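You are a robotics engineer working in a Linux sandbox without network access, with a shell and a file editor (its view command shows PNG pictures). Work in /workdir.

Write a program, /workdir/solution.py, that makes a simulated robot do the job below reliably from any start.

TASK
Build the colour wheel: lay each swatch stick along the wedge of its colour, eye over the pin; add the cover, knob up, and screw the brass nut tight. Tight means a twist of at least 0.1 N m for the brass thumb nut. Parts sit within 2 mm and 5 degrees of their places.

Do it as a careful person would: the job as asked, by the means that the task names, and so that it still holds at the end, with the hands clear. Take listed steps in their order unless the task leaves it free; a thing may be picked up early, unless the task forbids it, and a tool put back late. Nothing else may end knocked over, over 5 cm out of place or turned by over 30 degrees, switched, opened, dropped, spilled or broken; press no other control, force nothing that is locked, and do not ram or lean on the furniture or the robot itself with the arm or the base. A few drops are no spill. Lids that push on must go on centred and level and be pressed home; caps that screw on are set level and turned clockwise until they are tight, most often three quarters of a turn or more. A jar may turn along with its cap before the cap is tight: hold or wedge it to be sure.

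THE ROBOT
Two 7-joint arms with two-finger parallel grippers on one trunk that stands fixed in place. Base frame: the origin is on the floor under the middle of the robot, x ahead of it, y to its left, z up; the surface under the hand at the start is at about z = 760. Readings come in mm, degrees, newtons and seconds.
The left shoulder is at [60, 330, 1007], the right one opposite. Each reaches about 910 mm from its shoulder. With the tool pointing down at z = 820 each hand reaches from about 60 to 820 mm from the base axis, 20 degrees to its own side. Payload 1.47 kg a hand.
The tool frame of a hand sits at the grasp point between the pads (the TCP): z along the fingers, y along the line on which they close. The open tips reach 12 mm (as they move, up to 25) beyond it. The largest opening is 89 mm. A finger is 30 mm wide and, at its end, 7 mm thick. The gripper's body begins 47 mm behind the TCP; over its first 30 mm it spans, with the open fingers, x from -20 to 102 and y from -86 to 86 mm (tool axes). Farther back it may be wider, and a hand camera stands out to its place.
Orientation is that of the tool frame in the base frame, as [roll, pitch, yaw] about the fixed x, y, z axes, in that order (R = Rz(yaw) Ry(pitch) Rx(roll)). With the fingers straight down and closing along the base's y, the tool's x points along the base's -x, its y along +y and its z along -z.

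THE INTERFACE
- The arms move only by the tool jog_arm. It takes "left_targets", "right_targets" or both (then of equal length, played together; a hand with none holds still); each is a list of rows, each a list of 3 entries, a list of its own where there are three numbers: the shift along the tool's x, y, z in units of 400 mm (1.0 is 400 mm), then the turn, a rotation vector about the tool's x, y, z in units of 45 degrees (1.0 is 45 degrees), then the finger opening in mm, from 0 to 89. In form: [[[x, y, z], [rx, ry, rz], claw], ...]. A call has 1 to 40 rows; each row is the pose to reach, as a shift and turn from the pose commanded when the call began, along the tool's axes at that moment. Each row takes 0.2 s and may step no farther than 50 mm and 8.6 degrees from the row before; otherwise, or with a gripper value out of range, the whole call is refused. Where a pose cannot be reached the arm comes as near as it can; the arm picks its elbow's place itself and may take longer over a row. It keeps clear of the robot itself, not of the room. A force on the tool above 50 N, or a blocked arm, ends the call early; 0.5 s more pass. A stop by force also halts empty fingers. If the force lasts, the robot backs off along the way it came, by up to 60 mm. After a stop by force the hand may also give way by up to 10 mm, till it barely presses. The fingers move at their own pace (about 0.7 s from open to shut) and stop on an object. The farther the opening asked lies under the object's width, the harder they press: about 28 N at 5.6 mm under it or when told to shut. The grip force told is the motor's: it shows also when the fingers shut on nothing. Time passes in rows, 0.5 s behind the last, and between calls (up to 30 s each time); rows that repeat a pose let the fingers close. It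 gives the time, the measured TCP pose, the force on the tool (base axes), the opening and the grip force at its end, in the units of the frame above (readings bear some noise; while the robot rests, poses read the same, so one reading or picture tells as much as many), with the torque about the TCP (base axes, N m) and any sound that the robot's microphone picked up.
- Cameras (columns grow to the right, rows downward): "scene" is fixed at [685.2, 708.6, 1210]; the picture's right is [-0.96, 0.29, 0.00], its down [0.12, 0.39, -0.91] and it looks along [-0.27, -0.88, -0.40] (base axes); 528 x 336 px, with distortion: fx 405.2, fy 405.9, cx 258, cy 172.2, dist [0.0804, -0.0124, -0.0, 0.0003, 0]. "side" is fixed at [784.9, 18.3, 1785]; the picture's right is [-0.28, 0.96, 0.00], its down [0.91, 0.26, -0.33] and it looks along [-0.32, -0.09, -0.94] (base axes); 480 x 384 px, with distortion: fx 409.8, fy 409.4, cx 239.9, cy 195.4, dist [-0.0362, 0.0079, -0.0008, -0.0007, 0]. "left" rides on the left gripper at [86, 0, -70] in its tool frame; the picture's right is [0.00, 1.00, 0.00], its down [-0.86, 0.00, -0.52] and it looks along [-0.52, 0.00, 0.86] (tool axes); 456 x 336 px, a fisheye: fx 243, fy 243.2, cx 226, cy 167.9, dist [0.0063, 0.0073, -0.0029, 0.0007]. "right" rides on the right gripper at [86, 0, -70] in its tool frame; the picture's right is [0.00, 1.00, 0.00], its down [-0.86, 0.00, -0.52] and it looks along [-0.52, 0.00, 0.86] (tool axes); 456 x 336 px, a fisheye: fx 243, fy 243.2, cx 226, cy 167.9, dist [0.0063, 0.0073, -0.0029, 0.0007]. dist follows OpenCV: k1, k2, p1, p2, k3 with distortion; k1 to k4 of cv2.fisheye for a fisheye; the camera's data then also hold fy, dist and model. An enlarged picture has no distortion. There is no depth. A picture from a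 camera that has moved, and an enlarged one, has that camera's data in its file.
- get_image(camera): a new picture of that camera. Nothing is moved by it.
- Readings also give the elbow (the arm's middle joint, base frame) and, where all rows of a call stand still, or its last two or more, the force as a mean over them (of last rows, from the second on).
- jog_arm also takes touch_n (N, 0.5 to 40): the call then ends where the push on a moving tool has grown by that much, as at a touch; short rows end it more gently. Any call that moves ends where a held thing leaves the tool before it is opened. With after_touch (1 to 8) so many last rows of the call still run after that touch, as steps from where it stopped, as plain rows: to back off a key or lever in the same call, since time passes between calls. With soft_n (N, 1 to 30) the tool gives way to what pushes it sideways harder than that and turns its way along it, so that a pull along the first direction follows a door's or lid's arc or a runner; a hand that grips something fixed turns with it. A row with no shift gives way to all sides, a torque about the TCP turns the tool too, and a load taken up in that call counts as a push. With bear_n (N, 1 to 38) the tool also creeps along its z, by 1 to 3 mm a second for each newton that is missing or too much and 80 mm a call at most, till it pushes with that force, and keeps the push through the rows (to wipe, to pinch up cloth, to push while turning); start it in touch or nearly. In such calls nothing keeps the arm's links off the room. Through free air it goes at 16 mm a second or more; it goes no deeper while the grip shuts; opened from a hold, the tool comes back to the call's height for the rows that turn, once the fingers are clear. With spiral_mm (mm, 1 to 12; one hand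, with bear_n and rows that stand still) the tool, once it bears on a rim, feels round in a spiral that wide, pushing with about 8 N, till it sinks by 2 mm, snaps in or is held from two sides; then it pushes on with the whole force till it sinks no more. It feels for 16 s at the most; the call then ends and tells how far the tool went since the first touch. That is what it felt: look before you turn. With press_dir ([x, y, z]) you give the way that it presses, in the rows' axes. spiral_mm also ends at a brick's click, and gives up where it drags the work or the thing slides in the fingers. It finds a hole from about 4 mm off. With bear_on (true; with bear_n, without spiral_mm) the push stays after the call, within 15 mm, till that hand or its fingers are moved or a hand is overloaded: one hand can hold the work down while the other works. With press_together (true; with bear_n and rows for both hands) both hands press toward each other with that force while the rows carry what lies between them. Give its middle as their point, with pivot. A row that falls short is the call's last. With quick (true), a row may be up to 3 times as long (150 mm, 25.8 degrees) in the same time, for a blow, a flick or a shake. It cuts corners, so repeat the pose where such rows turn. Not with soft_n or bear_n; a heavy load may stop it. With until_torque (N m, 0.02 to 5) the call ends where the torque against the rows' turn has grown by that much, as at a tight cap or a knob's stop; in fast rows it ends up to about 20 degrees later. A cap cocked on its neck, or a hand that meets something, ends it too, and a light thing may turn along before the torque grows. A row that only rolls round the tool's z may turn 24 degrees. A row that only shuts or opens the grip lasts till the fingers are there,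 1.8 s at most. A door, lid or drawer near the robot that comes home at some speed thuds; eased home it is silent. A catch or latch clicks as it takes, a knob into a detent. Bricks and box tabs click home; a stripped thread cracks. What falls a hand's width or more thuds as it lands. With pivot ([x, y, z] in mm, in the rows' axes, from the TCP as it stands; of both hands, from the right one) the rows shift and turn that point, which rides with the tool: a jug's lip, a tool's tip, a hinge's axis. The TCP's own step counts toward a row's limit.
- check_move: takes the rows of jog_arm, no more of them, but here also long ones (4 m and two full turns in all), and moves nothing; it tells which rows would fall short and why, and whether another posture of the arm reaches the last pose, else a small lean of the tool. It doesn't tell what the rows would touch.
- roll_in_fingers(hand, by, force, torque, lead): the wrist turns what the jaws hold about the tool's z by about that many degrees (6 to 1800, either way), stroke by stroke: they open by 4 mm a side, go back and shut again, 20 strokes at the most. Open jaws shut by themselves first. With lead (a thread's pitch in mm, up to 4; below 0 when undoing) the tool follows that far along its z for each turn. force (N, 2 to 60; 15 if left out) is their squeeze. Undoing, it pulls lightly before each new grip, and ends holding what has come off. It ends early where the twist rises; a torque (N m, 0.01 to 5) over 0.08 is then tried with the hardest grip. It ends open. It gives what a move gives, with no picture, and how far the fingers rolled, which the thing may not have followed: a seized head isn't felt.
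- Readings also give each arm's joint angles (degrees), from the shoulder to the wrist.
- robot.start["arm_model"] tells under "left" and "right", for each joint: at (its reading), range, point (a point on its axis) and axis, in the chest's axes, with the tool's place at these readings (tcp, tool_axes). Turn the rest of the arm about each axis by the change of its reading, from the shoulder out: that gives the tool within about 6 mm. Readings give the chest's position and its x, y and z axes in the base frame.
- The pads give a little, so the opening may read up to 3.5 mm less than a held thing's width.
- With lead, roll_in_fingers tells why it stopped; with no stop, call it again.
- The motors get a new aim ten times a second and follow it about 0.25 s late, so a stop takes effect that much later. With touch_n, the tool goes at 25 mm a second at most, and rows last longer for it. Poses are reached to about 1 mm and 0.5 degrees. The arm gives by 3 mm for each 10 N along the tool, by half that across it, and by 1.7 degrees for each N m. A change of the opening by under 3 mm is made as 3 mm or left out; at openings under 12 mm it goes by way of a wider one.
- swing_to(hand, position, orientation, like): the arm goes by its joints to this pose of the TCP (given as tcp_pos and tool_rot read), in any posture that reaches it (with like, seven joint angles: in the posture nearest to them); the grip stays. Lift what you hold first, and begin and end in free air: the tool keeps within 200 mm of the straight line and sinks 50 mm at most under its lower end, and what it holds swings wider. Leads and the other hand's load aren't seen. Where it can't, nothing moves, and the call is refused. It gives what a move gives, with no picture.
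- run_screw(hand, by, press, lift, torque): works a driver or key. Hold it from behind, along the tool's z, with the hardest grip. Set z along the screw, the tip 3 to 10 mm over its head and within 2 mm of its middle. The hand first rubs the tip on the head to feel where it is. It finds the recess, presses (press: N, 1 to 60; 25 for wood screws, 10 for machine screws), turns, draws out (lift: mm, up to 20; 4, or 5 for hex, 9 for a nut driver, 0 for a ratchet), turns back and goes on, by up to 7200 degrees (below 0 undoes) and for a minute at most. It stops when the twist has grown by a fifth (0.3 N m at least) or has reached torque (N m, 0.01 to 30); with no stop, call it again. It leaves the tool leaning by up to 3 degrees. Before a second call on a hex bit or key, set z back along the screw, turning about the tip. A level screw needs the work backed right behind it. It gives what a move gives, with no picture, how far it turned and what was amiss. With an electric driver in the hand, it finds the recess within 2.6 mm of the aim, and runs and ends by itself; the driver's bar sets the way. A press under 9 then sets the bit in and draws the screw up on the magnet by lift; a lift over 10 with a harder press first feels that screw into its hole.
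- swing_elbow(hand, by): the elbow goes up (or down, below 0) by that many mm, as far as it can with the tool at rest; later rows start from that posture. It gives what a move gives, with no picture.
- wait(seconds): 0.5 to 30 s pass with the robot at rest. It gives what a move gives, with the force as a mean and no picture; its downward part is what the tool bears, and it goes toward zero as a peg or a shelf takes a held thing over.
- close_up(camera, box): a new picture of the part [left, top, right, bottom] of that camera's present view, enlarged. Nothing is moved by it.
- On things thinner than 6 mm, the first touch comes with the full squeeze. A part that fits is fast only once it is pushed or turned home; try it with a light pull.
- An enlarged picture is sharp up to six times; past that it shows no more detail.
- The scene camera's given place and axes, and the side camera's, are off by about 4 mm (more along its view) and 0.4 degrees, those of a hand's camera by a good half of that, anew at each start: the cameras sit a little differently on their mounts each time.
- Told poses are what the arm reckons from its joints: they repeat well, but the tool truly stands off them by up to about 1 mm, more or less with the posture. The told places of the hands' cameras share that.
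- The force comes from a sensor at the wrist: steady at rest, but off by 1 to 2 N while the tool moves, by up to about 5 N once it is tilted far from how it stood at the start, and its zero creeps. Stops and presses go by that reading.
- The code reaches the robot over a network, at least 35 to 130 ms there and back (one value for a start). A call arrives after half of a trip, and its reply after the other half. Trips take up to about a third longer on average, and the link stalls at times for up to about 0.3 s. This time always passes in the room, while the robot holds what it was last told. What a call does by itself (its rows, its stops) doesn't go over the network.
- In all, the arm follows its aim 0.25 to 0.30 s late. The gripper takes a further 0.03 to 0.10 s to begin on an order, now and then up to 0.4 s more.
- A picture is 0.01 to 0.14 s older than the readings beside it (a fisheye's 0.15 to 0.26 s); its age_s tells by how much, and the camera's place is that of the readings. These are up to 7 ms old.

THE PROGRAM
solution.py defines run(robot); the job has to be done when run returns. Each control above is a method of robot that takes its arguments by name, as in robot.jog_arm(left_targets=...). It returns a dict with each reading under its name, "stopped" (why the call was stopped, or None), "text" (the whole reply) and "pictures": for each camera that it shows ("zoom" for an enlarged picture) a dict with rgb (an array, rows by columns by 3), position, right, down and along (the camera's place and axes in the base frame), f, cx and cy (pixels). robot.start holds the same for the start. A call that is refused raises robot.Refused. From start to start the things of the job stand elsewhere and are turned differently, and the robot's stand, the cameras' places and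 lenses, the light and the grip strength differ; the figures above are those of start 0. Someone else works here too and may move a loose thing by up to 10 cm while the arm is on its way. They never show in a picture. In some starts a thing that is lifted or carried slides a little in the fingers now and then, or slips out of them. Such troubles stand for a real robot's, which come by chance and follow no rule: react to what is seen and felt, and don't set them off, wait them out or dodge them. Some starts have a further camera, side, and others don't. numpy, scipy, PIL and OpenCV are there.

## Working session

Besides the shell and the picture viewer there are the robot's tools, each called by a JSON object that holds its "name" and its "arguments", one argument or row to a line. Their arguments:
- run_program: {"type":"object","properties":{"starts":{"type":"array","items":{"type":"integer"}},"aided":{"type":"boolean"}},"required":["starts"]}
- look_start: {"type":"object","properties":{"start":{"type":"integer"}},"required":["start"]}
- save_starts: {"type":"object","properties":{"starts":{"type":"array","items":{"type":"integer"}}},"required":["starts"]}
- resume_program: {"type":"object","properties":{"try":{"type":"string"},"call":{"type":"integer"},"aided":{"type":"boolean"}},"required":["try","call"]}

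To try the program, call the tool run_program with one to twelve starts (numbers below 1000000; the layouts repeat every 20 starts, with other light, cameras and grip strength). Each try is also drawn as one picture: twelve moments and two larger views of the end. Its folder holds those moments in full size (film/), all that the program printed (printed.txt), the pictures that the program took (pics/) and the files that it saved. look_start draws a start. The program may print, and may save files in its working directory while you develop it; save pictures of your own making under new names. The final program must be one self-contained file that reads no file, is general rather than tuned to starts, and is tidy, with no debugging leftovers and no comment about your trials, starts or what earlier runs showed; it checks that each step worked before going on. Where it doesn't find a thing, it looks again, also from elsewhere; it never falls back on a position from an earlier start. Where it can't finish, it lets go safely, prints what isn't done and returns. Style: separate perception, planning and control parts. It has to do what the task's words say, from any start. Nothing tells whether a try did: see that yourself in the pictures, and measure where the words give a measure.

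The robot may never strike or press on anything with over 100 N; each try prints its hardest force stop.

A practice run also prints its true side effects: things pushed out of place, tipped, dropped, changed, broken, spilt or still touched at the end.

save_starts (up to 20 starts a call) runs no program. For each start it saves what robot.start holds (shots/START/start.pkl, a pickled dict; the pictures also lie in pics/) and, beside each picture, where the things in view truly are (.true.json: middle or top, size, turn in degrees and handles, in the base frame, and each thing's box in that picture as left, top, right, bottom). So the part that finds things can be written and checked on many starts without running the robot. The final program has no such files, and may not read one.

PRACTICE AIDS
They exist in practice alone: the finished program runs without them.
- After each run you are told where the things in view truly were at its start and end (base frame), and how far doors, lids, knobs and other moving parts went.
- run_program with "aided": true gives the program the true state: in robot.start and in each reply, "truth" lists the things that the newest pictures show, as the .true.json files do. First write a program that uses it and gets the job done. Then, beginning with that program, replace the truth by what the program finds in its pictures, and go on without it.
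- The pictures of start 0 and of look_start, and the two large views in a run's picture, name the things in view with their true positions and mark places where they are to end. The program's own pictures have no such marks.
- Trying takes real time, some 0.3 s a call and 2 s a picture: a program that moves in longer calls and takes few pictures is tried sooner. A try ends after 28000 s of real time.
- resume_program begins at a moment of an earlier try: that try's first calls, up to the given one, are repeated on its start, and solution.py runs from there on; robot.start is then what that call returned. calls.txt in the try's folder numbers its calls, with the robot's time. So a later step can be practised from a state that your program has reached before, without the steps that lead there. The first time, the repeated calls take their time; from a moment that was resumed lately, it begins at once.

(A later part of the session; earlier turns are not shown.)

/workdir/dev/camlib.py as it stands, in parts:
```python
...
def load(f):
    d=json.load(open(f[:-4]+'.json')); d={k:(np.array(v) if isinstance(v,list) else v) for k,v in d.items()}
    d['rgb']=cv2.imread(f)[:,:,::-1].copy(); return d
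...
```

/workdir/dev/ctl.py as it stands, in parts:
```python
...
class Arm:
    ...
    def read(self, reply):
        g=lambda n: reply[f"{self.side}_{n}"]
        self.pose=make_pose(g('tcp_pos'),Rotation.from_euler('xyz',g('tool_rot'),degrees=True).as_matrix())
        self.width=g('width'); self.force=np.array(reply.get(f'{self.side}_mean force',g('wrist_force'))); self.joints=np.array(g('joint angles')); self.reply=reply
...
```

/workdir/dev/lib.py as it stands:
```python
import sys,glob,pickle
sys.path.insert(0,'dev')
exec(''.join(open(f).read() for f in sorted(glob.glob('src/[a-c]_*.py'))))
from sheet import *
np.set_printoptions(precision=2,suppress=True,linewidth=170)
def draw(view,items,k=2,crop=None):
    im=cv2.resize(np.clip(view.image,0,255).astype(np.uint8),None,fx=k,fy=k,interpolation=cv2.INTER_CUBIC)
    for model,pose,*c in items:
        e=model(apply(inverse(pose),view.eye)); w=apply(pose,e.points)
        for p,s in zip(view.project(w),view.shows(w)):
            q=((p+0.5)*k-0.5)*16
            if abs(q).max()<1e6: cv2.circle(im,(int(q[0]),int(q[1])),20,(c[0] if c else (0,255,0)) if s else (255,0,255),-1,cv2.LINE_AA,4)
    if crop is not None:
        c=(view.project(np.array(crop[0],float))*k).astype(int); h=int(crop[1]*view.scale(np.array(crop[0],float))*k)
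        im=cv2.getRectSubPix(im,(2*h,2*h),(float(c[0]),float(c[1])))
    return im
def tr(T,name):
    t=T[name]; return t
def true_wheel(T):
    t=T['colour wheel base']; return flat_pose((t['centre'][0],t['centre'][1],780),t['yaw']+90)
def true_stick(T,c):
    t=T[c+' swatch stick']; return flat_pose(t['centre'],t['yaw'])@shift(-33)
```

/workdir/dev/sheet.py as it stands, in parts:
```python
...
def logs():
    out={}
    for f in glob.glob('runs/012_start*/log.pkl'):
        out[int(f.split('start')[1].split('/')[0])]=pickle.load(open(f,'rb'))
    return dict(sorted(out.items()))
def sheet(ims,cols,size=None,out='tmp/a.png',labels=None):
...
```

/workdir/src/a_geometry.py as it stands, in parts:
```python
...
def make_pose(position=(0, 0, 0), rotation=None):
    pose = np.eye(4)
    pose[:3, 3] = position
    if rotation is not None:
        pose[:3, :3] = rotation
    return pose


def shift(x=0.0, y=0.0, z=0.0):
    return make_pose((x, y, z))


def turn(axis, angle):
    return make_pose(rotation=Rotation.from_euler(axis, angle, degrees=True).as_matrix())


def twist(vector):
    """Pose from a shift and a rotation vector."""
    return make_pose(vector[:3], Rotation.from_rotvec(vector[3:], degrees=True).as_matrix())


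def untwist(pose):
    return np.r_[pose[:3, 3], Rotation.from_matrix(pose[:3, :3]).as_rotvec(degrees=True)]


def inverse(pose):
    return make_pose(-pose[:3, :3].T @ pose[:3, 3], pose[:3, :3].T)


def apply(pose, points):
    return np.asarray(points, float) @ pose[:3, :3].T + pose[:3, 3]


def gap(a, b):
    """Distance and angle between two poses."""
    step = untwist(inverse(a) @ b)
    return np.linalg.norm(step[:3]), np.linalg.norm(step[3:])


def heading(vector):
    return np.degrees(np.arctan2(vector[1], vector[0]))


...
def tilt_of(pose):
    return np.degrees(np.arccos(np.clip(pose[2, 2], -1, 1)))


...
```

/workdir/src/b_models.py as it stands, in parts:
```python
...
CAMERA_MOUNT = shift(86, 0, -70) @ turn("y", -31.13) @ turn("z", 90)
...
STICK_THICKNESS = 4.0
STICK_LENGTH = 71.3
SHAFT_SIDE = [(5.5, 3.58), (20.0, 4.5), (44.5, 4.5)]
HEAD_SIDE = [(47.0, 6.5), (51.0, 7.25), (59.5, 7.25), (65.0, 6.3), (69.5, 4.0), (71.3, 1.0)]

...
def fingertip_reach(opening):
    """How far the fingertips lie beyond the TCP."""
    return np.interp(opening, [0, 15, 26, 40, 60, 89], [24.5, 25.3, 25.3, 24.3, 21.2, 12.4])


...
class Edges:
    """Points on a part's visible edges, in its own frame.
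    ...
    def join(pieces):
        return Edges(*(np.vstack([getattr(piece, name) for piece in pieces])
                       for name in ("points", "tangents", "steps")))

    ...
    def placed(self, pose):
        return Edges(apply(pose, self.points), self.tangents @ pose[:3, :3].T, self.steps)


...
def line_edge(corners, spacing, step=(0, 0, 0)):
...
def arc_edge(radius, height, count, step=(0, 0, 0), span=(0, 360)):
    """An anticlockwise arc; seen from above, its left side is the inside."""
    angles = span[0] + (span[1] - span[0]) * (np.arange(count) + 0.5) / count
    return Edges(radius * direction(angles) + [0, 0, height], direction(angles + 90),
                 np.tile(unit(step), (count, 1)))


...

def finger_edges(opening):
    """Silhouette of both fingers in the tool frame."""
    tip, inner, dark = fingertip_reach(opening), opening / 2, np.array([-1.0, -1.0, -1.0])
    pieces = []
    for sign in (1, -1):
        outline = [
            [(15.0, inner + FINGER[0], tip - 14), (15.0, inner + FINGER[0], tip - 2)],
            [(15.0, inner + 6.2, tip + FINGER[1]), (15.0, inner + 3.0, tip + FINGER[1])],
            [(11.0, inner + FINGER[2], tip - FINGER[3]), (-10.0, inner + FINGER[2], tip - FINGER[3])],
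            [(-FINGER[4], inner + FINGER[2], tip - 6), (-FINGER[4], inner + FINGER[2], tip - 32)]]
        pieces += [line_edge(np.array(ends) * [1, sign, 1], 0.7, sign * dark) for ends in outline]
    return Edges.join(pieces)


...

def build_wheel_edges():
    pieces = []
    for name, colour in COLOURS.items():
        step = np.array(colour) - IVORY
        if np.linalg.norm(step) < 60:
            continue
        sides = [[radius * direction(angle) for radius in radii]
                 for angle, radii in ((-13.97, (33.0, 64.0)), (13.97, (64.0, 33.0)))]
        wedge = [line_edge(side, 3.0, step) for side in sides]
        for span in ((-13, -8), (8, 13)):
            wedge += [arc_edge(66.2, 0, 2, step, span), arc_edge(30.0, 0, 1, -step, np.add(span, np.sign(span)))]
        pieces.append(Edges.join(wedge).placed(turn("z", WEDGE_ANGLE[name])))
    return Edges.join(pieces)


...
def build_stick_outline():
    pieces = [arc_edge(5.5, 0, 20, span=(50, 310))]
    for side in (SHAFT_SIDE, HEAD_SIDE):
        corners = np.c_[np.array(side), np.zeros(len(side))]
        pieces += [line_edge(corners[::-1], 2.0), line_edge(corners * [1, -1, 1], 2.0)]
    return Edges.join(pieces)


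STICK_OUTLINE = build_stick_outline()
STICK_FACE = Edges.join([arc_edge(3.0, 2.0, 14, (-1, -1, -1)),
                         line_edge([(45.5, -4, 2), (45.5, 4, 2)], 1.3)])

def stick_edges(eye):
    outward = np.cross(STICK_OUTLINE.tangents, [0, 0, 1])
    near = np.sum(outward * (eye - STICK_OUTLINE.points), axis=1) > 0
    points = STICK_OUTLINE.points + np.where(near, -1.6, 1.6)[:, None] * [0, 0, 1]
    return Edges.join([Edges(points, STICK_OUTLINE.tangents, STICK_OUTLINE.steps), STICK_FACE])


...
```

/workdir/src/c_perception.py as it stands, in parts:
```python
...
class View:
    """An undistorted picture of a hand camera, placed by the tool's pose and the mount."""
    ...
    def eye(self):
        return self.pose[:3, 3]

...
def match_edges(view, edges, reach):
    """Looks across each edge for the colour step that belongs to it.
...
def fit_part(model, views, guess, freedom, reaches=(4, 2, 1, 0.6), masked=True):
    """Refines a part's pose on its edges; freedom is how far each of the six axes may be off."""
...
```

View /workdir/tmp/a.png

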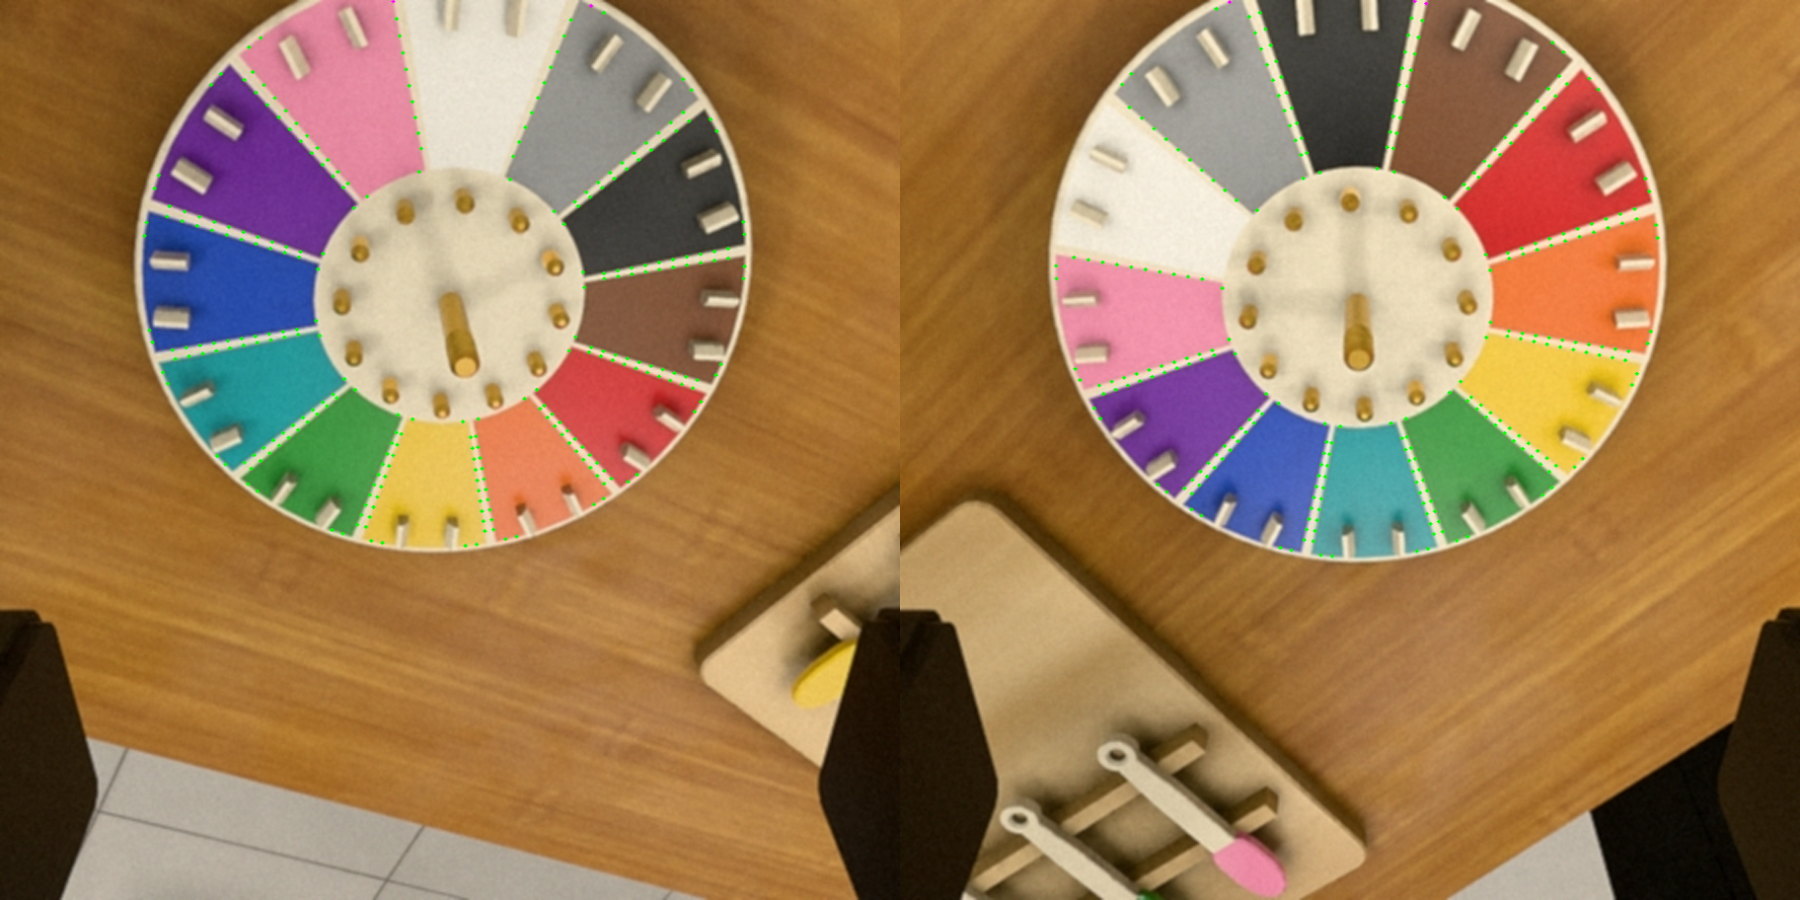

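```bash
cd /workdir; cat > dev/t4.py <<'E'
exec(open('dev/lib.py').read())
LL=logs(); W=pickle.load(open('tmp/wcal.pkl','rb'))
print(np.mean([w[0] for w in W.values()],0), np.std([w[0] for w in W.values()],0))
F=[(s,e) for s,L in LL.items() for e in L if e['tag']=='fingers']
FINGER[:]=[7.6,0,0,1.2,14.0]
rows=[]
for s,e in F:
    x=W[s,e['side']][0]; M=shift(*x[:3])@CAMERA_MOUNT@twist(np.r_[0,0,0,x[3:6]])
    v=View(e['pic'],np.eye(4),M,e['width']); E=finger_edges(e['width'])
    pl,st=match_edges(v,E,1.5); miss=np.sum(pl*(E.points-v.eye),axis=1)
    n=len(miss)//2; cuts=[0,17,22,52,n]; r=[]
    for ax,(a,b) in zip((1,2,1,1),zip(cuts,cuts[1:])):
        d=[np.median(-miss[o+a:o+b]/pl[o+a:o+b,ax])*(sg if ax==1 else 1) for o,sg in((0,1),(n,-1))]
        r.append(np.mean(d))
    rows.append(r); print(s,e['side'],np.array(r),n)
print(np.median(rows,0),np.std(rows,0))
E
python dev/t4.py
```

```text
[-0.45  0.45  0.92 -0.12  0.04 -0.01  0.11 -0.07  0.05] [1.48 1.05 2.32 0.11 0.09 0.06 0.69 0.59 0.27]
1 left [-0.21 -1.56  0.12 -0.47] 89
1 right [-0.12 -1.08  0.06 -0.05] 89
2 left [-0.22 -0.56  0.08 -0.15] 89
2 right [-0.08 -0.3  -0.38 -0.04] 89
3 left [-0.06 -0.03 -0.02 -0.06] 89
3 right [-0.07 -0.6  -0.23  0.04] 89
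4 left [-0.24 -1.55  0.31 -0.11] 89
4 right [-0.09 -0.7  -0.2  -0.02] 89
5 left [-0.31 -0.71 -0.15 -0.3 ] 89
5 right [-0.18 -0.71 -0.21 -0.12] 89
8 left [-0.08 -0.8   0.25 -0.03] 89
8 right [-0.25 -1.19  0.06 -0.15] 89
9 left [-0.25 -1.65 -0.34 -0.35] 89
9 right [-0.14 -1.15 -0.02 -0.09] 89
10 left [-0.12 -0.5   0.23 -0.02] 89
10 right [-0.11 -0.52 -0.54 -0.08] 89
13 left [-0.18 -0.33  0.07 -0.2 ] 89
13 right [-0.08 -0.63 -0.43 -0.09] 89
15 left [-0.19 -0.43 -0.21 -0.12] 89
15 right [-0.14 -0.21 -0.18 -0.07] 89
18 left [-0.01  0.5  -0.09 -0.02] 89
18 right [ 0.01 -0.42 -0.04  0.  ] 89
19 left [-0.12 -0.71  0.06 -0.06] 89
19 right [-0.18  0.08 -0.09 -0.14] 89
[-0.13 -0.62 -0.07 -0.08] [0.08 0.51 0.21 0.12]
```

```bash
cd /workdir; python - <<'E'
import re
s=open('src/b_models.py').read()
a=s.index('def finger_edges'); b=s.index('def build_wheel_edges')
s=s[:a]+'''def finger_edges(opening):
    """Silhouette of both fingers in the tool frame."""
    tip, inner, darker = fingertip_reach(opening), opening / 2, -np.ones(3)
    outline = [[(15.0, inner + 7.5, tip - 14.0), (15.0, inner + 7.5, tip - 2.0)],
               [(15.0, inner + 6.4, tip - 0.6), (15.0, inner + 3.0, tip - 0.6)],
               [(11.0, inner, tip - 1.2), (-10.0, inner, tip - 1.2)],
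               [(-14.0, inner, tip - 6.0), (-14.0, inner, tip - 32.0)]]
    return Edges.join([line_edge(np.array(ends) * [1, sign, 1], spacing, sign * darker)
                       for sign in (1, -1) for ends, spacing in zip(outline, (0.7, 0.25, 1, 1))])


'''+s[b:]
s=s.replace('-31.13','-31.25')
open('src/b_models.py','w').write(s)
E
cat >> src/c_perception.py <<'E'


def best_fit(model, views, guesses, freedom, reaches=(4, 2, 1, 0.6), masked=True):
    fits = [fit_part(model, views, guess, freedom, reaches, masked) for guess in guesses]
    return max(fits, key=lambda fit: fit.support)


def calibrate_mount(picture, opening):
    """Where the camera truly sits on the hand, from a picture of the fingers."""
    view, edges = View(picture, np.eye(4), CAMERA_MOUNT, opening), finger_edges(opening)
    guesses = [shift(*(CAMERA_MOUNT[:3, :3] @ (across, down, 0)))
               for across in (-3, 0, 3) for down in (-3, 0, 3)]
    fit = best_fit(lambda eye: edges, [view], guesses, [3, 3, 3, 0.01, 0.01, 0.01],
                   reaches=(3, 2, 1, 0.6), masked=False)
    return inverse(fit.pose) @ CAMERA_MOUNT, fit.support
E
cat > dev/t5.py <<'E'
exec(open('dev/lib.py').read())
LL=logs(); W=pickle.load(open('tmp/wcal.pkl','rb')); OLD=shift(86, 0, -70) @ turn("y", -31.13) @ turn("z", 90)
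F=[(s,e) for s,L in LL.items() for e in L if e['tag']=='fingers']; rows=[]; MM={}
for s,e in F:
    x=W[s,e['side']][0]; Mw=shift(*x[:3])@OLD@twist(np.r_[0,0,0,x[3:6]])
    M,sup=calibrate_mount(e['pic'],e['width']); MM[s,e['side']]=M
    D=M@inverse(Mw); d=apply(D,[20,0,25])-[20,0,25]; rows.append(d); print(s,e['side'],round(sup,2),M[:3,3]-[86,0,-70],d)
print(np.mean(rows,0),np.std(rows,0)); pickle.dump(MM,open('tmp/mounts.pkl','wb'))
E
python dev/t5.py
```

```text
1 left 0.82 [-0.58 -0.91  1.08] [0.31 0.07 0.54]
1 right 0.99 [ 0.16  0.87 -3.49] [0.13 0.03 0.29]
2 left 0.87 [2.1  2.35 0.27] [ 0.39  0.41 -0.56]
2 right 0.88 [-2.74 -0.95  3.67] [ 0.03 -0.12 -0.37]
3 left 0.68 [0.63 0.02 1.15] [ 0.22  0.32 -1.31]
3 right 0.81 [ 1.87 -0.1  -0.39] [-0.08  0.03  0.11]
4 left 0.71 [ 0.63  1.37 -0.86] [0.42 0.28 0.25]
4 right 0.84 [-0.97 -0.6   0.39] [ 0.1  -0.12 -0.05]
5 left 0.66 [ 1.78 -0.21  1.4 ] [ 0.93  0.1  -1.35]
5 right 0.78 [1.35 3.13 0.81] [ 0.48 -0.25 -0.66]
8 left 0.71 [-0.31  1.42 -1.87] [0.05 0.32 0.05]
8 right 0.8 [ 2.07  1.13 -1.81] [ 0.49 -0.17  0.36]
9 left 0.67 [-2.22  0.96  2.9 ] [ 0.57 -0.24  0.21]
9 right 0.84 [-0.55  1.06  2.48] [ 0.27 -0.07  0.  ]
10 left 0.71 [-1.64  2.1   1.32] [ 0.12  0.1  -0.51]
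10 right 0.85 [ 0.48 -0.25  1.58] [ 0.16  0.01 -0.25]
13 left 0.8 [ 0.56 -0.28 -3.23] [ 0.31 -0.05 -0.71]
13 right 0.87 [-3.46 -0.75  4.55] [ 0.09 -0.   -0.1 ]
15 left 0.94 [-0.14  0.9   1.48] [ 0.42  0.29 -0.75]
15 right 0.97 [-1.28  0.34 -3.58] [ 0.2  -0.17 -0.68]
18 left 0.68 [-2.29  0.79  3.71] [-0.    0.26 -1.4 ]
18 right 0.95 [ 1.22 -1.58  0.42] [-0.16 -0.14  0.01]
19 left 0.74 [-1.59  0.96  2.91] [ 0.22 -0.05 -0.25]
19 right 0.78 [ 0.13  1.42 -0.45] [ 0.48 -0.25 -0.48]
[ 0.26  0.02 -0.32] [0.23 0.2  0.53]
```

```bash
cd /workdir; cat >> dev/lib.py <<'E'
MM=pickle.load(open('tmp/mounts.pkl','rb'))
def V(s,e): return View(e['pic'],e['pose'],MM[s,e['side']],e['width'])
E
cat > dev/t6.py <<'E'
exec(open('dev/lib.py').read())
LL=logs(); ims=[]; rows=[]
for s,L in LL.items():
    T=L[-1]['T']
    for e,c in zip([e for e in L if e['tag']=='pregrasp'],['grey','brown','black','white']):
        v=V(s,e); S=true_stick(T,c)
        f=fit_part(stick_edges,[v],S@shift(1,1.5,0),[4,4,4,0.01,0.01,4],reaches=(4,2,1,.6,.6))
        g=fit_part(stick_edges,[v],f.pose,[4,4,4,0.01,10,4],reaches=(1,.6,.6))
        d=untwist(inverse(S)@f.pose); d2=untwist(inverse(S)@g.pose); rows.append(np.r_[d,d2]); print(s,c,d[[0,1,2,5]],round(f.support,2),round(f.error,2),d2[[2,4]])
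        ims.append(draw(v,[(stick_edges,f.pose)],k=3,crop=(apply(f.pose,[33,0,0]),45)))
print(np.mean(rows,0),np.std(rows,0))
sheet(ims[0:48:9],3,620)
E
python dev/t6.py
```

```text
1 grey [-0.62  0.35  1.08 -0.22] 0.83 0.11 [-1.34 -2.31]
1 brown [ 0.04  0.68  0.74 -0.3 ] 0.8 0.09 [-0.81 -1.61]
1 black [ 0.64  0.3   0.04 -0.6 ] 0.84 0.13 [-1.58 -1.72]
1 white [-0.03  0.13 -0.01 -0.54] 0.87 0.12 [-1.91 -1.94]
2 grey [-0.33  0.74  1.59  0.08] 0.82 0.14 [-1.18 -2.76]
2 brown [-0.65  0.93  1.04  0.05] 0.9 0.1 [-0.95 -2.04]
2 black [-0.02  0.39  0.62 -0.16] 0.85 0.14 [-1.63 -2.3 ]
2 white [-0.53  0.64  0.35 -0.11] 0.85 0.14 [-1.91 -2.45]
3 grey [-0.45 -0.59  0.76  0.41] 0.82 0.11 [-1.6  -2.27]
3 brown [-0.42 -0.78  0.34  0.38] 0.84 0.1 [-1.13 -1.56]
3 black [-0.29  0.91  1.7  -0.26] 0.85 0.13 [-0.69 -2.41]
3 white [-0.46  1.42  1.61 -0.23] 0.83 0.15 [-0.57 -2.27]
4 grey [-0.37 -0.39  1.01 -0.27] 0.79 0.13 [-1.51 -2.59]
4 brown [-0.28  0.29  0.87 -0.24] 0.88 0.11 [-1.02 -2.  ]
4 black [-0.51 -0.22  0.89  0.23] 0.89 0.11 [-0.3  -1.28]
4 white [-0.3   0.52  0.32  0.15] 0.87 0.12 [-2.12 -2.41]
5 grey [-1.62  0.79  2.58 -0.5 ] 0.81 0.13 [-0.09 -2.65]
5 brown [-1.05  0.92  1.87 -0.46] 0.9 0.1 [ 0.2  -1.78]
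5 black [-1.03 -0.19  1.71 -0.5 ] 0.8 0.16 [-1.1  -2.76]
5 white [-0.64  0.04  1.75 -0.53] 0.84 0.14 [-0.49 -2.37]
8 grey [-0.05 -0.19  0.97  0.53] 0.81 0.14 [-1.9  -2.73]
8 brown [-0.45  0.37  0.8   0.49] 0.88 0.12 [-1.36 -2.16]
8 black [-0.7  -0.27  0.19 -0.54] 0.88 0.11 [-0.82 -1.03]
8 white [-0.42  0.71  0.26 -0.58] 0.86 0.12 [-1.65 -2.02]
9 grey [-1.08  0.5   2.12 -0.32] 0.83 0.14 [-0.56 -2.75]
9 brown [-1.42 -0.01  2.   -0.31] 0.85 0.13 [-0.46 -2.49]
9 black [-0.91  0.04  0.28  0.08] 0.89 0.11 [-1.25 -1.64]
9 white [-1.1   0.38  0.61  0.  ] 0.86 0.13 [-1.65 -2.32]
10 grey [-0.12  0.7   1.   -0.34] 0.83 0.12 [-1.99 -2.78]
10 brown [-0.49  1.1   0.79 -0.36] 0.87 0.12 [-1.52 -2.23]
10 black [-0.52 -0.02  0.94 -0.5 ] 0.85 0.11 [-0.12 -1.14]
10 white [-0.6   0.64  0.81 -0.49] 0.84 0.12 [-1.01 -2.15]
13 grey [ 0.04  0.29  1.15 -0.45] 0.85 0.13 [-1.73 -2.82]
13 brown [-0.03  0.94  0.94 -0.49] 0.87 0.12 [-1.49 -2.44]
13 black [-0.94  0.77  1.05 -0.03] 0.83 0.15 [-1.   -2.16]
13 white [-0.71  0.88  0.92 -0.04] 0.87 0.13 [-0.72 -1.83]
15 grey [-0.98 -0.98  1.61  0.48] 0.82 0.13 [-0.99 -2.67]
15 brown [-1.45 -1.12  1.23  0.48] 0.89 0.11 [-0.74 -2.07]
15 black [-1.38 -0.43  1.25 -0.33] 0.86 0.13 [-0.32 -1.7 ]
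15 white [-1.13 -0.35  1.13 -0.35] 0.86 0.13 [-0.65 -1.97]
18 grey [ 0.19 -0.1   1.23  0.08] 0.85 0.12 [-1.83 -2.81]
18 brown [-0.77 -0.74  0.67  0.08] 0.85 0.13 [-1.93 -2.5 ]
18 black [-1.14 -0.23  1.73 -0.26] 0.87 0.12 [ 0.18 -1.72]
18 white [-0.71  0.61  1.74 -0.32] 0.84 0.14 [-0.38 -2.38]
19 grey [ 0.12 -0.49  1.35 -0.25] 0.83 0.14 [-1.18 -2.5 ]
19 brown [-0.18  0.01  1.19 -0.23] 0.87 0.12 [-1.19 -2.37]
19 black [-0.57 -0.6   0.68  0.27] 0.87 0.12 [-0.67 -1.42]
19 white [-1.   -0.47  1.02  0.27] 0.88 0.12 [-0.95 -2.07]
[-0.57  0.18  1.05  0.   -0.   -0.15 -0.54  0.17 -1.08 -0.   -2.17 -0.14] [0.47 0.59 0.56 0.   0.   0.33 0.48 0.6  0.59 0.01 0.45 0.33]
```

View /workdir/tmp/a.png

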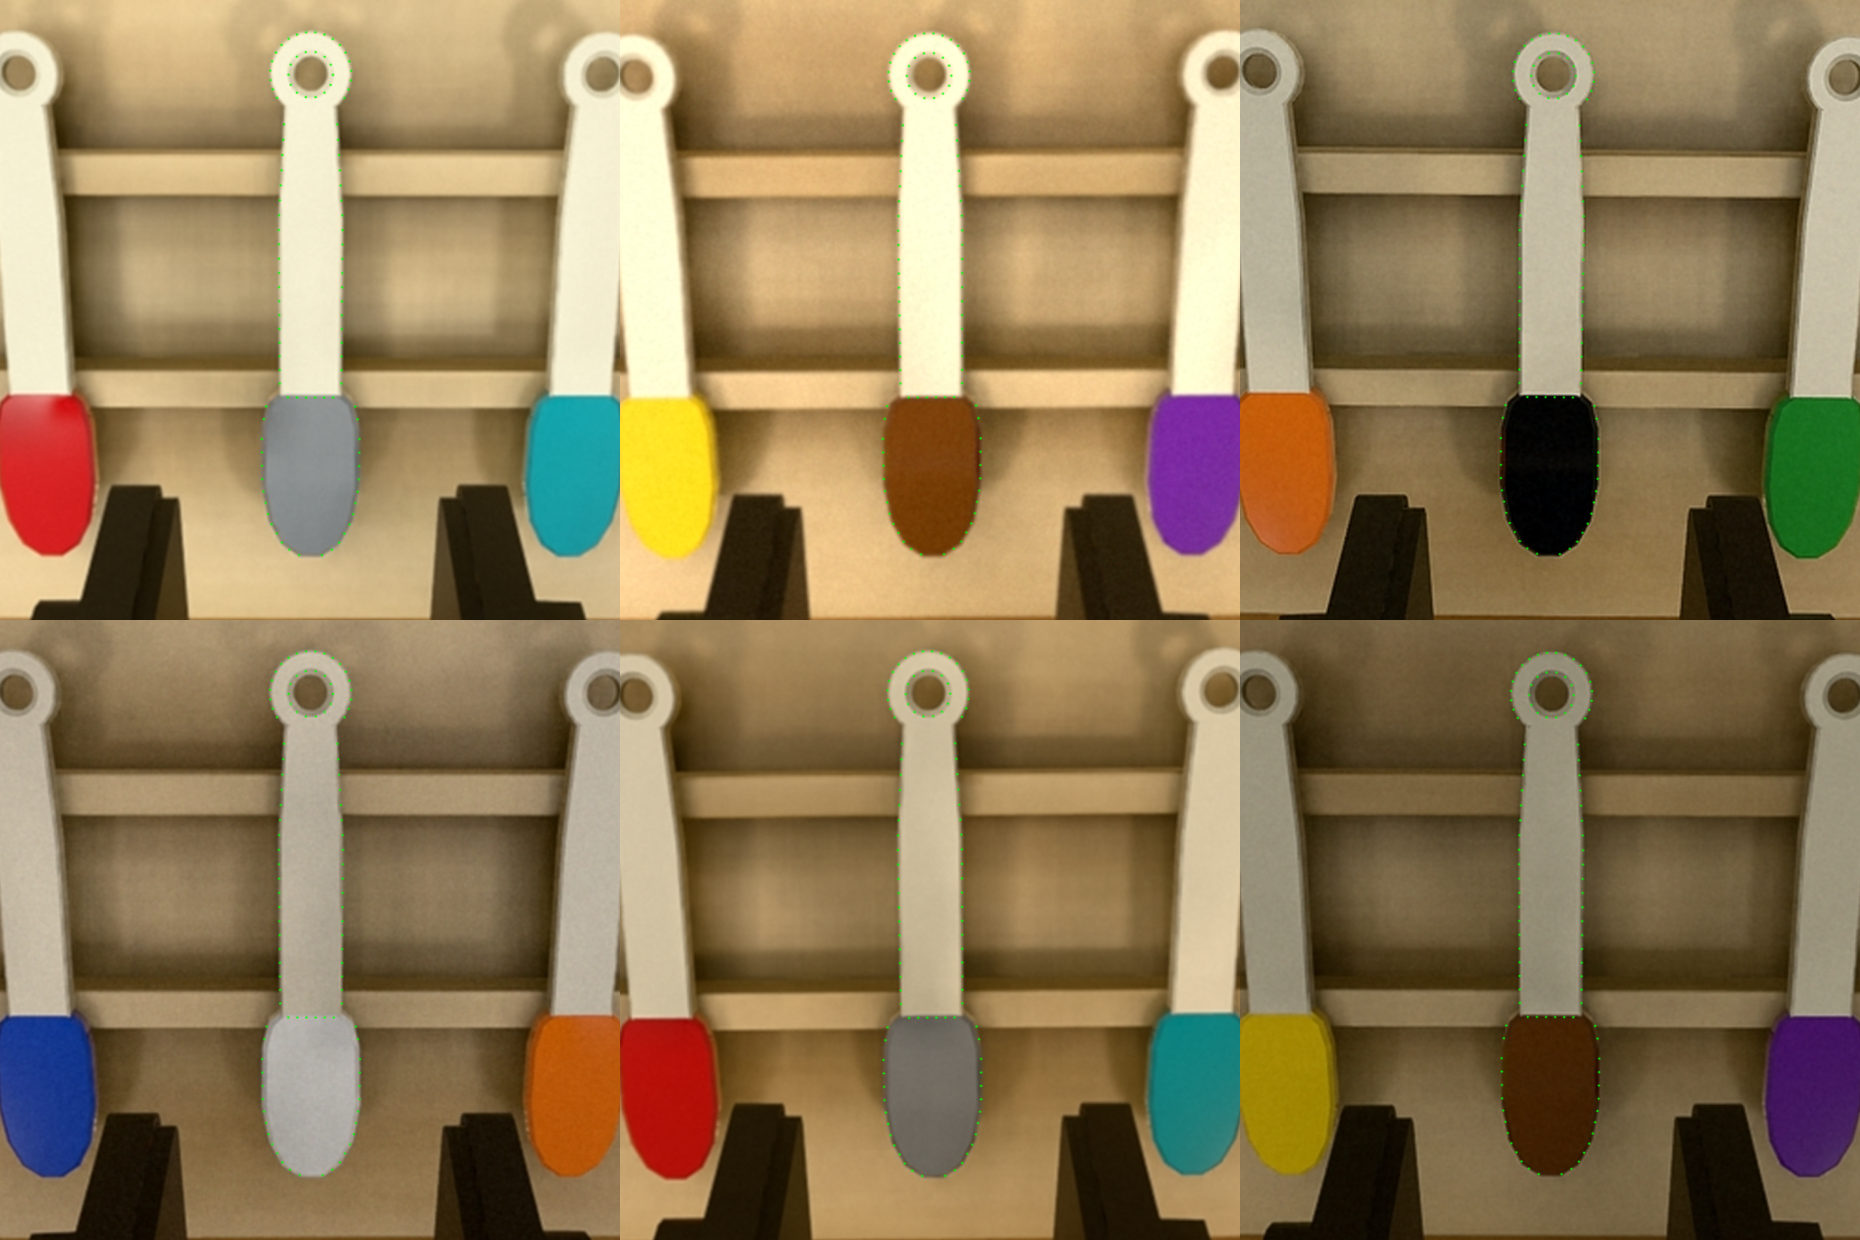

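```bash
cd /workdir; cat > dev/t7.py <<'E'
exec(open('dev/lib.py').read())
LL=logs(); R=[]
for s,L in LL.items():
    T=L[-1]['T']
    for e,c in zip([e for e in L if e['tag']=='pregrasp'],['grey','brown','black','white']):
        v=V(s,e); S=true_stick(T,c)
        f=fit_part(stick_edges,[v],S,[4,4,0.01,0.01,0.01,4],reaches=(2,1,.6,.6))
        E=stick_edges(apply(inverse(f.pose),v.eye)); P=E.placed(f.pose); pl,st=match_edges(v,P,0.8)
        out=np.cross(P.tangents,[0,0,1]); miss=-np.sum(pl*(P.points-v.eye),axis=1)/np.sum(pl*out,axis=1)
        R.append(np.where(st>3,miss,np.nan))
R=np.array(R)
for p,m,sd in zip(E.points,np.nanmedian(R,0),np.nanstd(R,0)):
    if p[1]>=-0.5 or p[0]<4: print(p,round(m,2),round(sd,2))
E
python dev/t7.py
```

```text
[3.04 4.59 1.6 ] -0.2 0.07
[1.93 5.15 1.6 ] -0.19 0.06
[0.72 5.45 1.6 ] -0.17 0.05
[-0.53  5.47  1.6 ] -0.13 0.05
[-1.75  5.22  1.6 ] -0.09 0.05
[-2.87  4.69  1.6 ] -0.04 0.06
[-3.86  3.92  1.6 ] -0.01 0.07
[-4.64  2.96  1.6 ] 0.02 0.08
[-5.18  1.84  1.6 ] 0.04 0.08
[-5.46  0.62  1.6 ] 0.03 0.09
[-5.46 -0.62  1.6 ] 0.02 0.08
[-5.18 -1.84  1.6 ] 0.02 0.08
[-4.64 -2.96  1.6 ] 0.0 0.08
[-3.86 -3.92  1.6 ] -0.01 0.07
[-2.87 -4.69  1.6 ] -0.04 0.05
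[-1.75 -5.22  1.6 ] -0.06 0.04
[-0.53 -5.47  1.6 ] -0.1 0.04
[ 0.72 -5.45  1.6 ] -0.13 0.05
[ 1.93 -5.15  1.6 ] -0.16 0.06
[ 3.04 -4.59  1.6 ] -0.18 0.07
[43.48  4.5   1.6 ] -0.06 0.09
[41.44  4.5   1.6 ] -0.02 0.06
[39.4  4.5  1.6] -0.01 0.06
[37.35  4.5   1.6 ] -0.01 0.06
[35.31  4.5   1.6 ] -0.06 0.07
[33.27  4.5   1.6 ] -0.08 0.07
[31.23  4.5   1.6 ] -0.1 0.07
[29.19  4.5   1.6 ] -0.11 0.06
[27.15  4.5   1.6 ] -0.11 0.08
[25.1  4.5  1.6] -0.11 0.07
[23.06  4.5   1.6 ] -0.09 0.07
[21.02  4.5   1.6 ] -0.06 0.05
[18.96  4.43  1.6 ] -0.03 0.04
[16.89  4.3   1.6 ] -0.04 0.05
[14.82  4.17  1.6 ] -0.16 0.08
[12.75  4.04  1.6 ] -0.15 0.09
[10.68  3.91  1.6 ] -0.08 0.06
[8.61 3.78 1.6 ] -0.0 0.04
[6.54 3.65 1.6 ] -0.01 0.06
[70.85  1.75  1.6 ] 0.48 0.21
[69.95  3.25  1.6 ] 0.41 0.22
[68.75  4.38  1.6 ] 0.38 0.17
[67.25  5.15  1.6 ] 0.36 0.18
[65.75  5.92  1.6 ] 0.33 0.17
[64.08  6.46  1.6 ] 0.17 0.13
[62.25  6.78  1.6 ] 0.16 0.14
[60.42  7.09  1.6 ] 0.13 0.17
[58.44  7.25  1.6 ] 0.09 0.19
[56.31  7.25  1.6 ] 0.03 0.2
[54.19  7.25  1.6 ] -0.01 0.21
[52.06  7.25  1.6 ] -0.05 0.21
[50.    7.06 -1.6 ] -0.16 0.18
[48.    6.69 -1.6 ] -0.33 0.12
[2.92 0.67 2.  ] -0.04 0.08
[2.35 1.87 2.  ] -0.03 0.08
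[1.3 2.7 2. ] 0.01 0.17
[0. 3. 2.] 0.08 0.27
[-1.3  2.7  2. ] 0.15 0.33
[-2.35  1.87  2.  ] 0.22 0.31
[-2.92  0.67  2.  ] 0.24 0.3
[-2.92 -0.67  2.  ] 0.22 0.32
[-2.35 -1.87  2.  ] 0.17 0.3
[-1.3 -2.7  2. ] 0.12 0.28
[-0. -3.  2.] 0.09 0.2
[ 1.3 -2.7  2. ] 0.04 0.13
[ 2.35 -1.87  2.  ] -0.01 0.06
[ 2.92 -0.67  2.  ] -0.03 0.07
[45.5   0.67  2.  ] 0.03 0.14
[45.5  2.   2. ] 0.03 0.14
[45.5   3.33  2.  ] 0.04 0.14
```

```bash
cd /workdir; python - <<'E'
s=open('src/b_models.py').read()
s=s.replace('STICK_LENGTH = 71.3','STICK_LENGTH = 72.0')
s=s.replace('[(5.5, 3.58), (20.0, 4.5), (44.5, 4.5)]','[(5.5, 3.55), (20.0, 4.42), (44.5, 4.42)]')
s=s.replace('[(47.0, 6.5), (51.0, 7.25), (59.5, 7.25), (65.0, 6.3), (69.5, 4.0), (71.3, 1.0)]','[(48.0, 6.4), (51.5, 7.2), (59.5, 7.35), (65.3, 6.55), (70.0, 4.25), (72.0, 1.0)]')
s=s.replace('arc_edge(5.5, 0, 20','arc_edge(5.38, 0, 20').replace('arc_edge(3.0, 2.0','arc_edge(3.05, 2.0').replace('(45.5, -4, 2), (45.5, 4, 2)','(45.7, -4, 2), (45.7, 4, 2)')
open('src/b_models.py','w').write(s)
E
python dev/t7.py | awk '{printf "%s | ", $0} NR%4==0{print ""}'; echo; python dev/t6.py | tail -1
```

```text
[2.97 4.49 1.6 ] 0.02 0.06 | [1.88 5.04 1.6 ] -0.01 0.05 | [0.7  5.33 1.6 ] -0.02 0.05 | [-0.52  5.36  1.6 ] -0.01 0.05 | 
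[-1.71  5.1   1.6 ] -0.01 0.06 | [-2.81  4.59  1.6 ] 0.02 0.07 | [-3.77  3.84  1.6 ] 0.01 0.07 | [-4.54  2.89  1.6 ] 0.02 0.08 | 
[-5.07  1.8   1.6 ] 0.01 0.07 | [-5.35  0.61  1.6 ] -0.0 0.08 | [-5.35 -0.61  1.6 ] -0.01 0.08 | [-5.07 -1.8   1.6 ] -0.01 0.08 | 
[-4.54 -2.89  1.6 ] -0.01 0.07 | [-3.77 -3.84  1.6 ] -0.0 0.06 | [-2.81 -4.59  1.6 ] -0.01 0.05 | [-1.71 -5.1   1.6 ] -0.0 0.04 | 
[-0.52 -5.36  1.6 ] -0.01 0.04 | [ 0.7  -5.33  1.6 ] -0.01 0.04 | [ 1.88 -5.04  1.6 ] 0.01 0.04 | [ 2.97 -4.49  1.6 ] 0.01 0.04 | 
[43.48  4.42  1.6 ] -0.03 0.09 | [41.44  4.42  1.6 ] 0.06 0.06 | [39.4   4.42  1.6 ] 0.07 0.06 | [37.35  4.42  1.6 ] 0.06 0.06 | 
[35.31  4.42  1.6 ] 0.0 0.08 | [33.27  4.42  1.6 ] -0.02 0.07 | [31.23  4.42  1.6 ] -0.03 0.07 | [29.19  4.42  1.6 ] -0.04 0.07 | 
[27.15  4.42  1.6 ] -0.05 0.07 | [25.1   4.42  1.6 ] -0.03 0.06 | [23.06  4.42  1.6 ] -0.0 0.06 | [21.02  4.42  1.6 ] 0.02 0.05 | 
[18.96  4.36  1.6 ] 0.04 0.04 | [16.89  4.23  1.6 ] 0.01 0.05 | [14.82  4.11  1.6 ] -0.1 0.08 | [12.75  3.98  1.6 ] -0.11 0.09 | 
[10.68  3.86  1.6 ] -0.02 0.05 | [8.61 3.74 1.6 ] 0.03 0.04 | [6.54 3.61 1.6 ] 0.02 0.06 | [71.5   1.81  1.6 ] 0.04 0.21 | 
[70.5   3.44  1.6 ] -0.04 0.18 | [69.22  4.63  1.6 ] 0.02 0.13 | [67.65  5.4   1.6 ] 0.05 0.14 | [66.08  6.17  1.6 ] 0.05 0.12 | 
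[64.33  6.68  1.6 ] -0.04 0.08 | [62.4   6.95  1.6 ] 0.01 0.08 | [60.47  7.22  1.6 ] 0.06 0.13 | [58.5   7.33  1.6 ] 0.03 0.18 | 
[56.5   7.29  1.6 ] 0.01 0.24 | [54.5   7.26  1.6 ] 0.01 0.25 | [52.5   7.22  1.6 ] -0.0 0.24 | [50.62  7.   -1.6 ] 0.04 0.16 | 
[48.88  6.6  -1.6 ] -0.03 0.15 | [2.97 0.68 2.  ] 0.06 0.04 | [2.38 1.9  2.  ] 0.04 0.13 | [1.32 2.75 2.  ] 0.04 0.17 | 
[0.   3.05 2.  ] 0.05 0.25 | [-1.32  2.75  2.  ] 0.07 0.23 | [-2.38  1.9   2.  ] 0.07 0.06 | [-2.97  0.68  2.  ] 0.07 0.07 | 
[-2.97 -0.68  2.  ] 0.07 0.08 | [-2.38 -1.9   2.  ] 0.03 0.08 | [-1.32 -2.75  2.  ] 0.01 0.14 | [-0.   -3.05  2.  ] 0.01 0.2 | 
[ 1.32 -2.75  2.  ] 0.02 0.2 | [ 2.38 -1.9   2.  ] 0.04 0.21 | [ 2.97 -0.68  2.  ] 0.05 0.04 | [45.7   0.67  2.  ] -0.01 0.12 | 
[45.7  2.   2. ] -0.01 0.12 | [45.7   3.33  2.  ] -0.0 0.12 | 
[-0.69  0.18  0.11  0.   -0.   -0.14 -0.69  0.18  0.12 -0.    0.   -0.14] [0.48 0.6  0.55 0.   0.   0.33 0.48 0.6  0.57 0.   0.4  0.33]
```

```bash
cd /workdir; cat > dev/t8.py <<'E'
exec(open('dev/lib.py').read())
import time
LL=logs(); ims=[]; what=sys.argv[1]
model,name,H=(nut_edges,'brass thumb nut',13) if what=='nut' else (cover_edges,'round hub cover',19)
for s,L in LL.items():
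    T=L[-1]['T']; t=T[name]; vs=[V(s,e) for e in L if e['tag']==what]
    c=np.array(t['centre']); top=np.array([c[0],c[1],t['foot_top_z'][1]-(4 if t['tilt'] else 0)])
    t0=time.time()
    gs=[]
    for az,ti in [(0,0)]+[(a,26 if what=='nut' else 12) for a in range(0,360,45)]:
        gs.append(make_pose(c)@turn('z',az)@turn('y',ti)@shift(z=-H/2))
    f=best_fit(model,vs,gs,[5,5,5,15,15,0.01],reaches=(4,2,1,.6,.6))
    singles=[fit_part(model,[v],f.pose,[5,5,5,15,15,0.01],reaches=(1,.6)) for v in vs]
    print(s,t['tilt'],t['foot_top_z'],'fit',f.pose[:3,3],round(tilt_of(f.pose),1),round(heading(f.pose[:3,2])),'sup',round(f.support,2),round(f.error,2),'d',apply(f.pose,[0,0,H/2])-c,[ (round(x.support,2),round(gap(x.pose,f.pose)[1],1)) for x in singles],round(time.time()-t0,1))
    if s in (1,4,15,19): ims+=[draw(v,[(model,f.pose)],k=3,crop=(c,22 if what=='nut' else 42)) for v in vs]
sheet(ims,4,456)
E
python dev/t8.py cover | sed 's/np.float64//g'; cp tmp/a.png tmp/b.png; python dev/t8.py nut | sed 's/np.float64//g'
```

```text
1 0 [768.0, 787.0] fit [601.41 100.44 766.79] 0.5 -90 sup 0.81 0.12 d [-0.59  0.36 -0.71] [((0.8), (0.4)), ((0.97), (0.2)), ((0.86), (0.6))] 0.4
2 14 [757.0, 796.0] fit [652.77 150.88 767.32] 13.6 2 sup 0.73 0.16 d [ 0.01 -0.05 -0.45] [((0.92), (0.1)), ((0.99), (0.4)), ((1.0), (0.1))] 0.3
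3 0 [768.0, 787.0] fit [762.7  260.34 767.94] 0.1 -21 sup 0.89 0.1 d [-0.29 -0.66  0.44] [((0.9), (0.6)), ((1.0), (0.2)), ((0.93), (0.5))] 0.3
4 0 [768.0, 787.0] fit [807.29 -40.47 767.14] 0.4 -40 sup 0.88 0.08 d [ 0.34 -0.52 -0.36] [((0.83), (0.3)), ((0.99), (0.3))] 0.2
5 12 [758.0, 794.0] fit [704.95 180.71 767.06] 12.0 -2 sup 0.76 0.12 d [-0.08  0.64  0.35] [((0.92), (0.2)), ((0.63), (0.7)), ((0.98), (0.1))] 0.4
8 11 [758.0, 793.0] fit [787.29 169.73 766.09] 11.4 0 sup 0.84 0.14 d [0.16 0.73 0.4 ] [((0.91), (0.2)), ((0.98), (0.3))] 0.4
9 11 [759.0, 792.0] fit [791.01  49.33 766.25] 10.8 -76 sup 0.81 0.14 d [0.44 0.6  0.59] [((0.94), (0.5)), ((1.0), (0.6))] 0.3
10 12 [760.0, 792.0] fit [789.9  104.72 766.53] 12.4 -14 sup 0.81 0.15 d [-0.12  0.21 -0.19] [((0.9), (0.4)), ((0.97), (0.4))] 0.3
13 12 [760.0, 792.0] fit [656.39 152.71 766.34] 11.5 -15 sup 0.83 0.13 d [ 0.21  0.22 -0.35] [((0.92), (0.4)), ((1.0), (0.6)), ((0.96), (0.3))] 0.4
15 0 [768.0, 787.0] fit [591.96  64.1  768.25] 0.5 164 sup 0.67 0.16 d [1.88 0.13 0.75] [((0.85), (0.8)), ((1.0), (0.3)), ((0.9), (0.3))] 0.4
18 0 [768.0, 787.0] fit [783.23 161.44 769.03] 0.4 -59 sup 0.79 0.14 d [ 0.27 -0.62  1.53] [((0.83), (0.3)), ((0.99), (0.3))] 0.2
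19 11 [758.0, 793.0] fit [793.93 296.84 766.25] 10.6 1 sup 0.64 0.15 d [ 0.67 -0.12  0.59] [((0.92), (0.4)), ((0.98), (0.7)), ((0.96), (0.3))] 0.3
1 23 [759.0, 783.0] fit [ 640.21 -441.45  765.15] 22.5 -5 sup 0.58 0.19 d [-0.32  0.32  0.15] [((0.75), (4.2)), ((0.76), (1.8)), ((0.8), (5.4))] 0.4
2 0 [768.0, 781.0] fit [ 637.39 -459.6   768.64] 1.8 -70 sup 0.72 0.16 d [-0.54 -0.79  1.14] [((0.91), (1.7)), ((0.74), (9.9)), ((0.85), (1.5))] 0.4
3 0 [768.0, 781.0] fit [ 753.57 -496.2   767.78] 0.1 -32 sup 0.73 0.15 d [ 0.58 -0.2   0.28] [((0.87), (0.1)), ((0.68), (8.9)), ((0.8), (0.1))] 0.4
4 29 [758.0, 786.0] fit [ 825.24 -356.6   766.01] 28.8 28 sup 0.64 0.15 d [-0.    0.88 -0.3 ] [((0.6), (1.0)), ((0.82), (0.9))] 0.3
5 0 [760.0, 773.0] fit [ 629.14 -501.58  760.58] 0.4 -61 sup 0.76 0.15 d [ 0.16 -0.62  0.08] [((0.85), (0.3)), ((0.67), (5.4)), ((0.8), (0.6))] 0.4
8 23 [758.0, 784.0] fit [ 754.87 -285.81  764.85] 24.2 81 sup 0.66 0.16 d [ 0.29 -0.17 -0.22] [((0.89), (1.4)), ((0.85), (0.4)), ((0.77), (1.3))] 0.4
9 22 [758.0, 784.0] fit [ 754.23 -404.66  762.72] 21.6 -2 sup 0.53 0.19 d [ 0.63  0.27 -2.24] [((0.76), (1.2)), ((0.83), (2.0)), ((0.85), (1.2))] 0.5
10 0 [760.0, 773.0] fit [ 798.56 -348.21  760.36] 0.8 73 sup 0.65 0.14 d [-0.41 -0.12 -0.14] [((0.86), (0.5)), ((0.73), (8.7)), ((0.79), (0.9))] 0.4
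13 0 [768.0, 781.0] fit [ 681.08 -267.22  767.88] 0.4 23 sup 0.81 0.12 d [ 0.12 -0.2   0.38] [((0.86), (0.1)), ((0.76), (8.5)), ((0.83), (0.1))] 0.4
15 32 [758.0, 786.0] fit [ 608.23 -302.02  767.25] 32.5 -3 sup 0.69 0.16 d [-0.28  1.78  0.73] [((0.61), (0.0)), ((0.85), (0.4)), ((0.85), (0.9))] 0.4
18 30 [760.0, 784.0] fit [ 786.9  -367.77  765.59] 30.6 -16 sup 0.7 0.15 d [ 0.08 -0.68 -0.81] [((0.61), (0.5)), ((0.87), (0.5)), ((0.89), (1.0))] 0.6
19 0 [768.0, 781.0] fit [ 708.08 -294.23  765.13] 0.4 -146 sup 0.6 0.17 d [ 0.04  0.74 -2.37] [((0.9), (0.5)), ((0.71), (8.9)), ((0.88), (0.7))] 0.4
```

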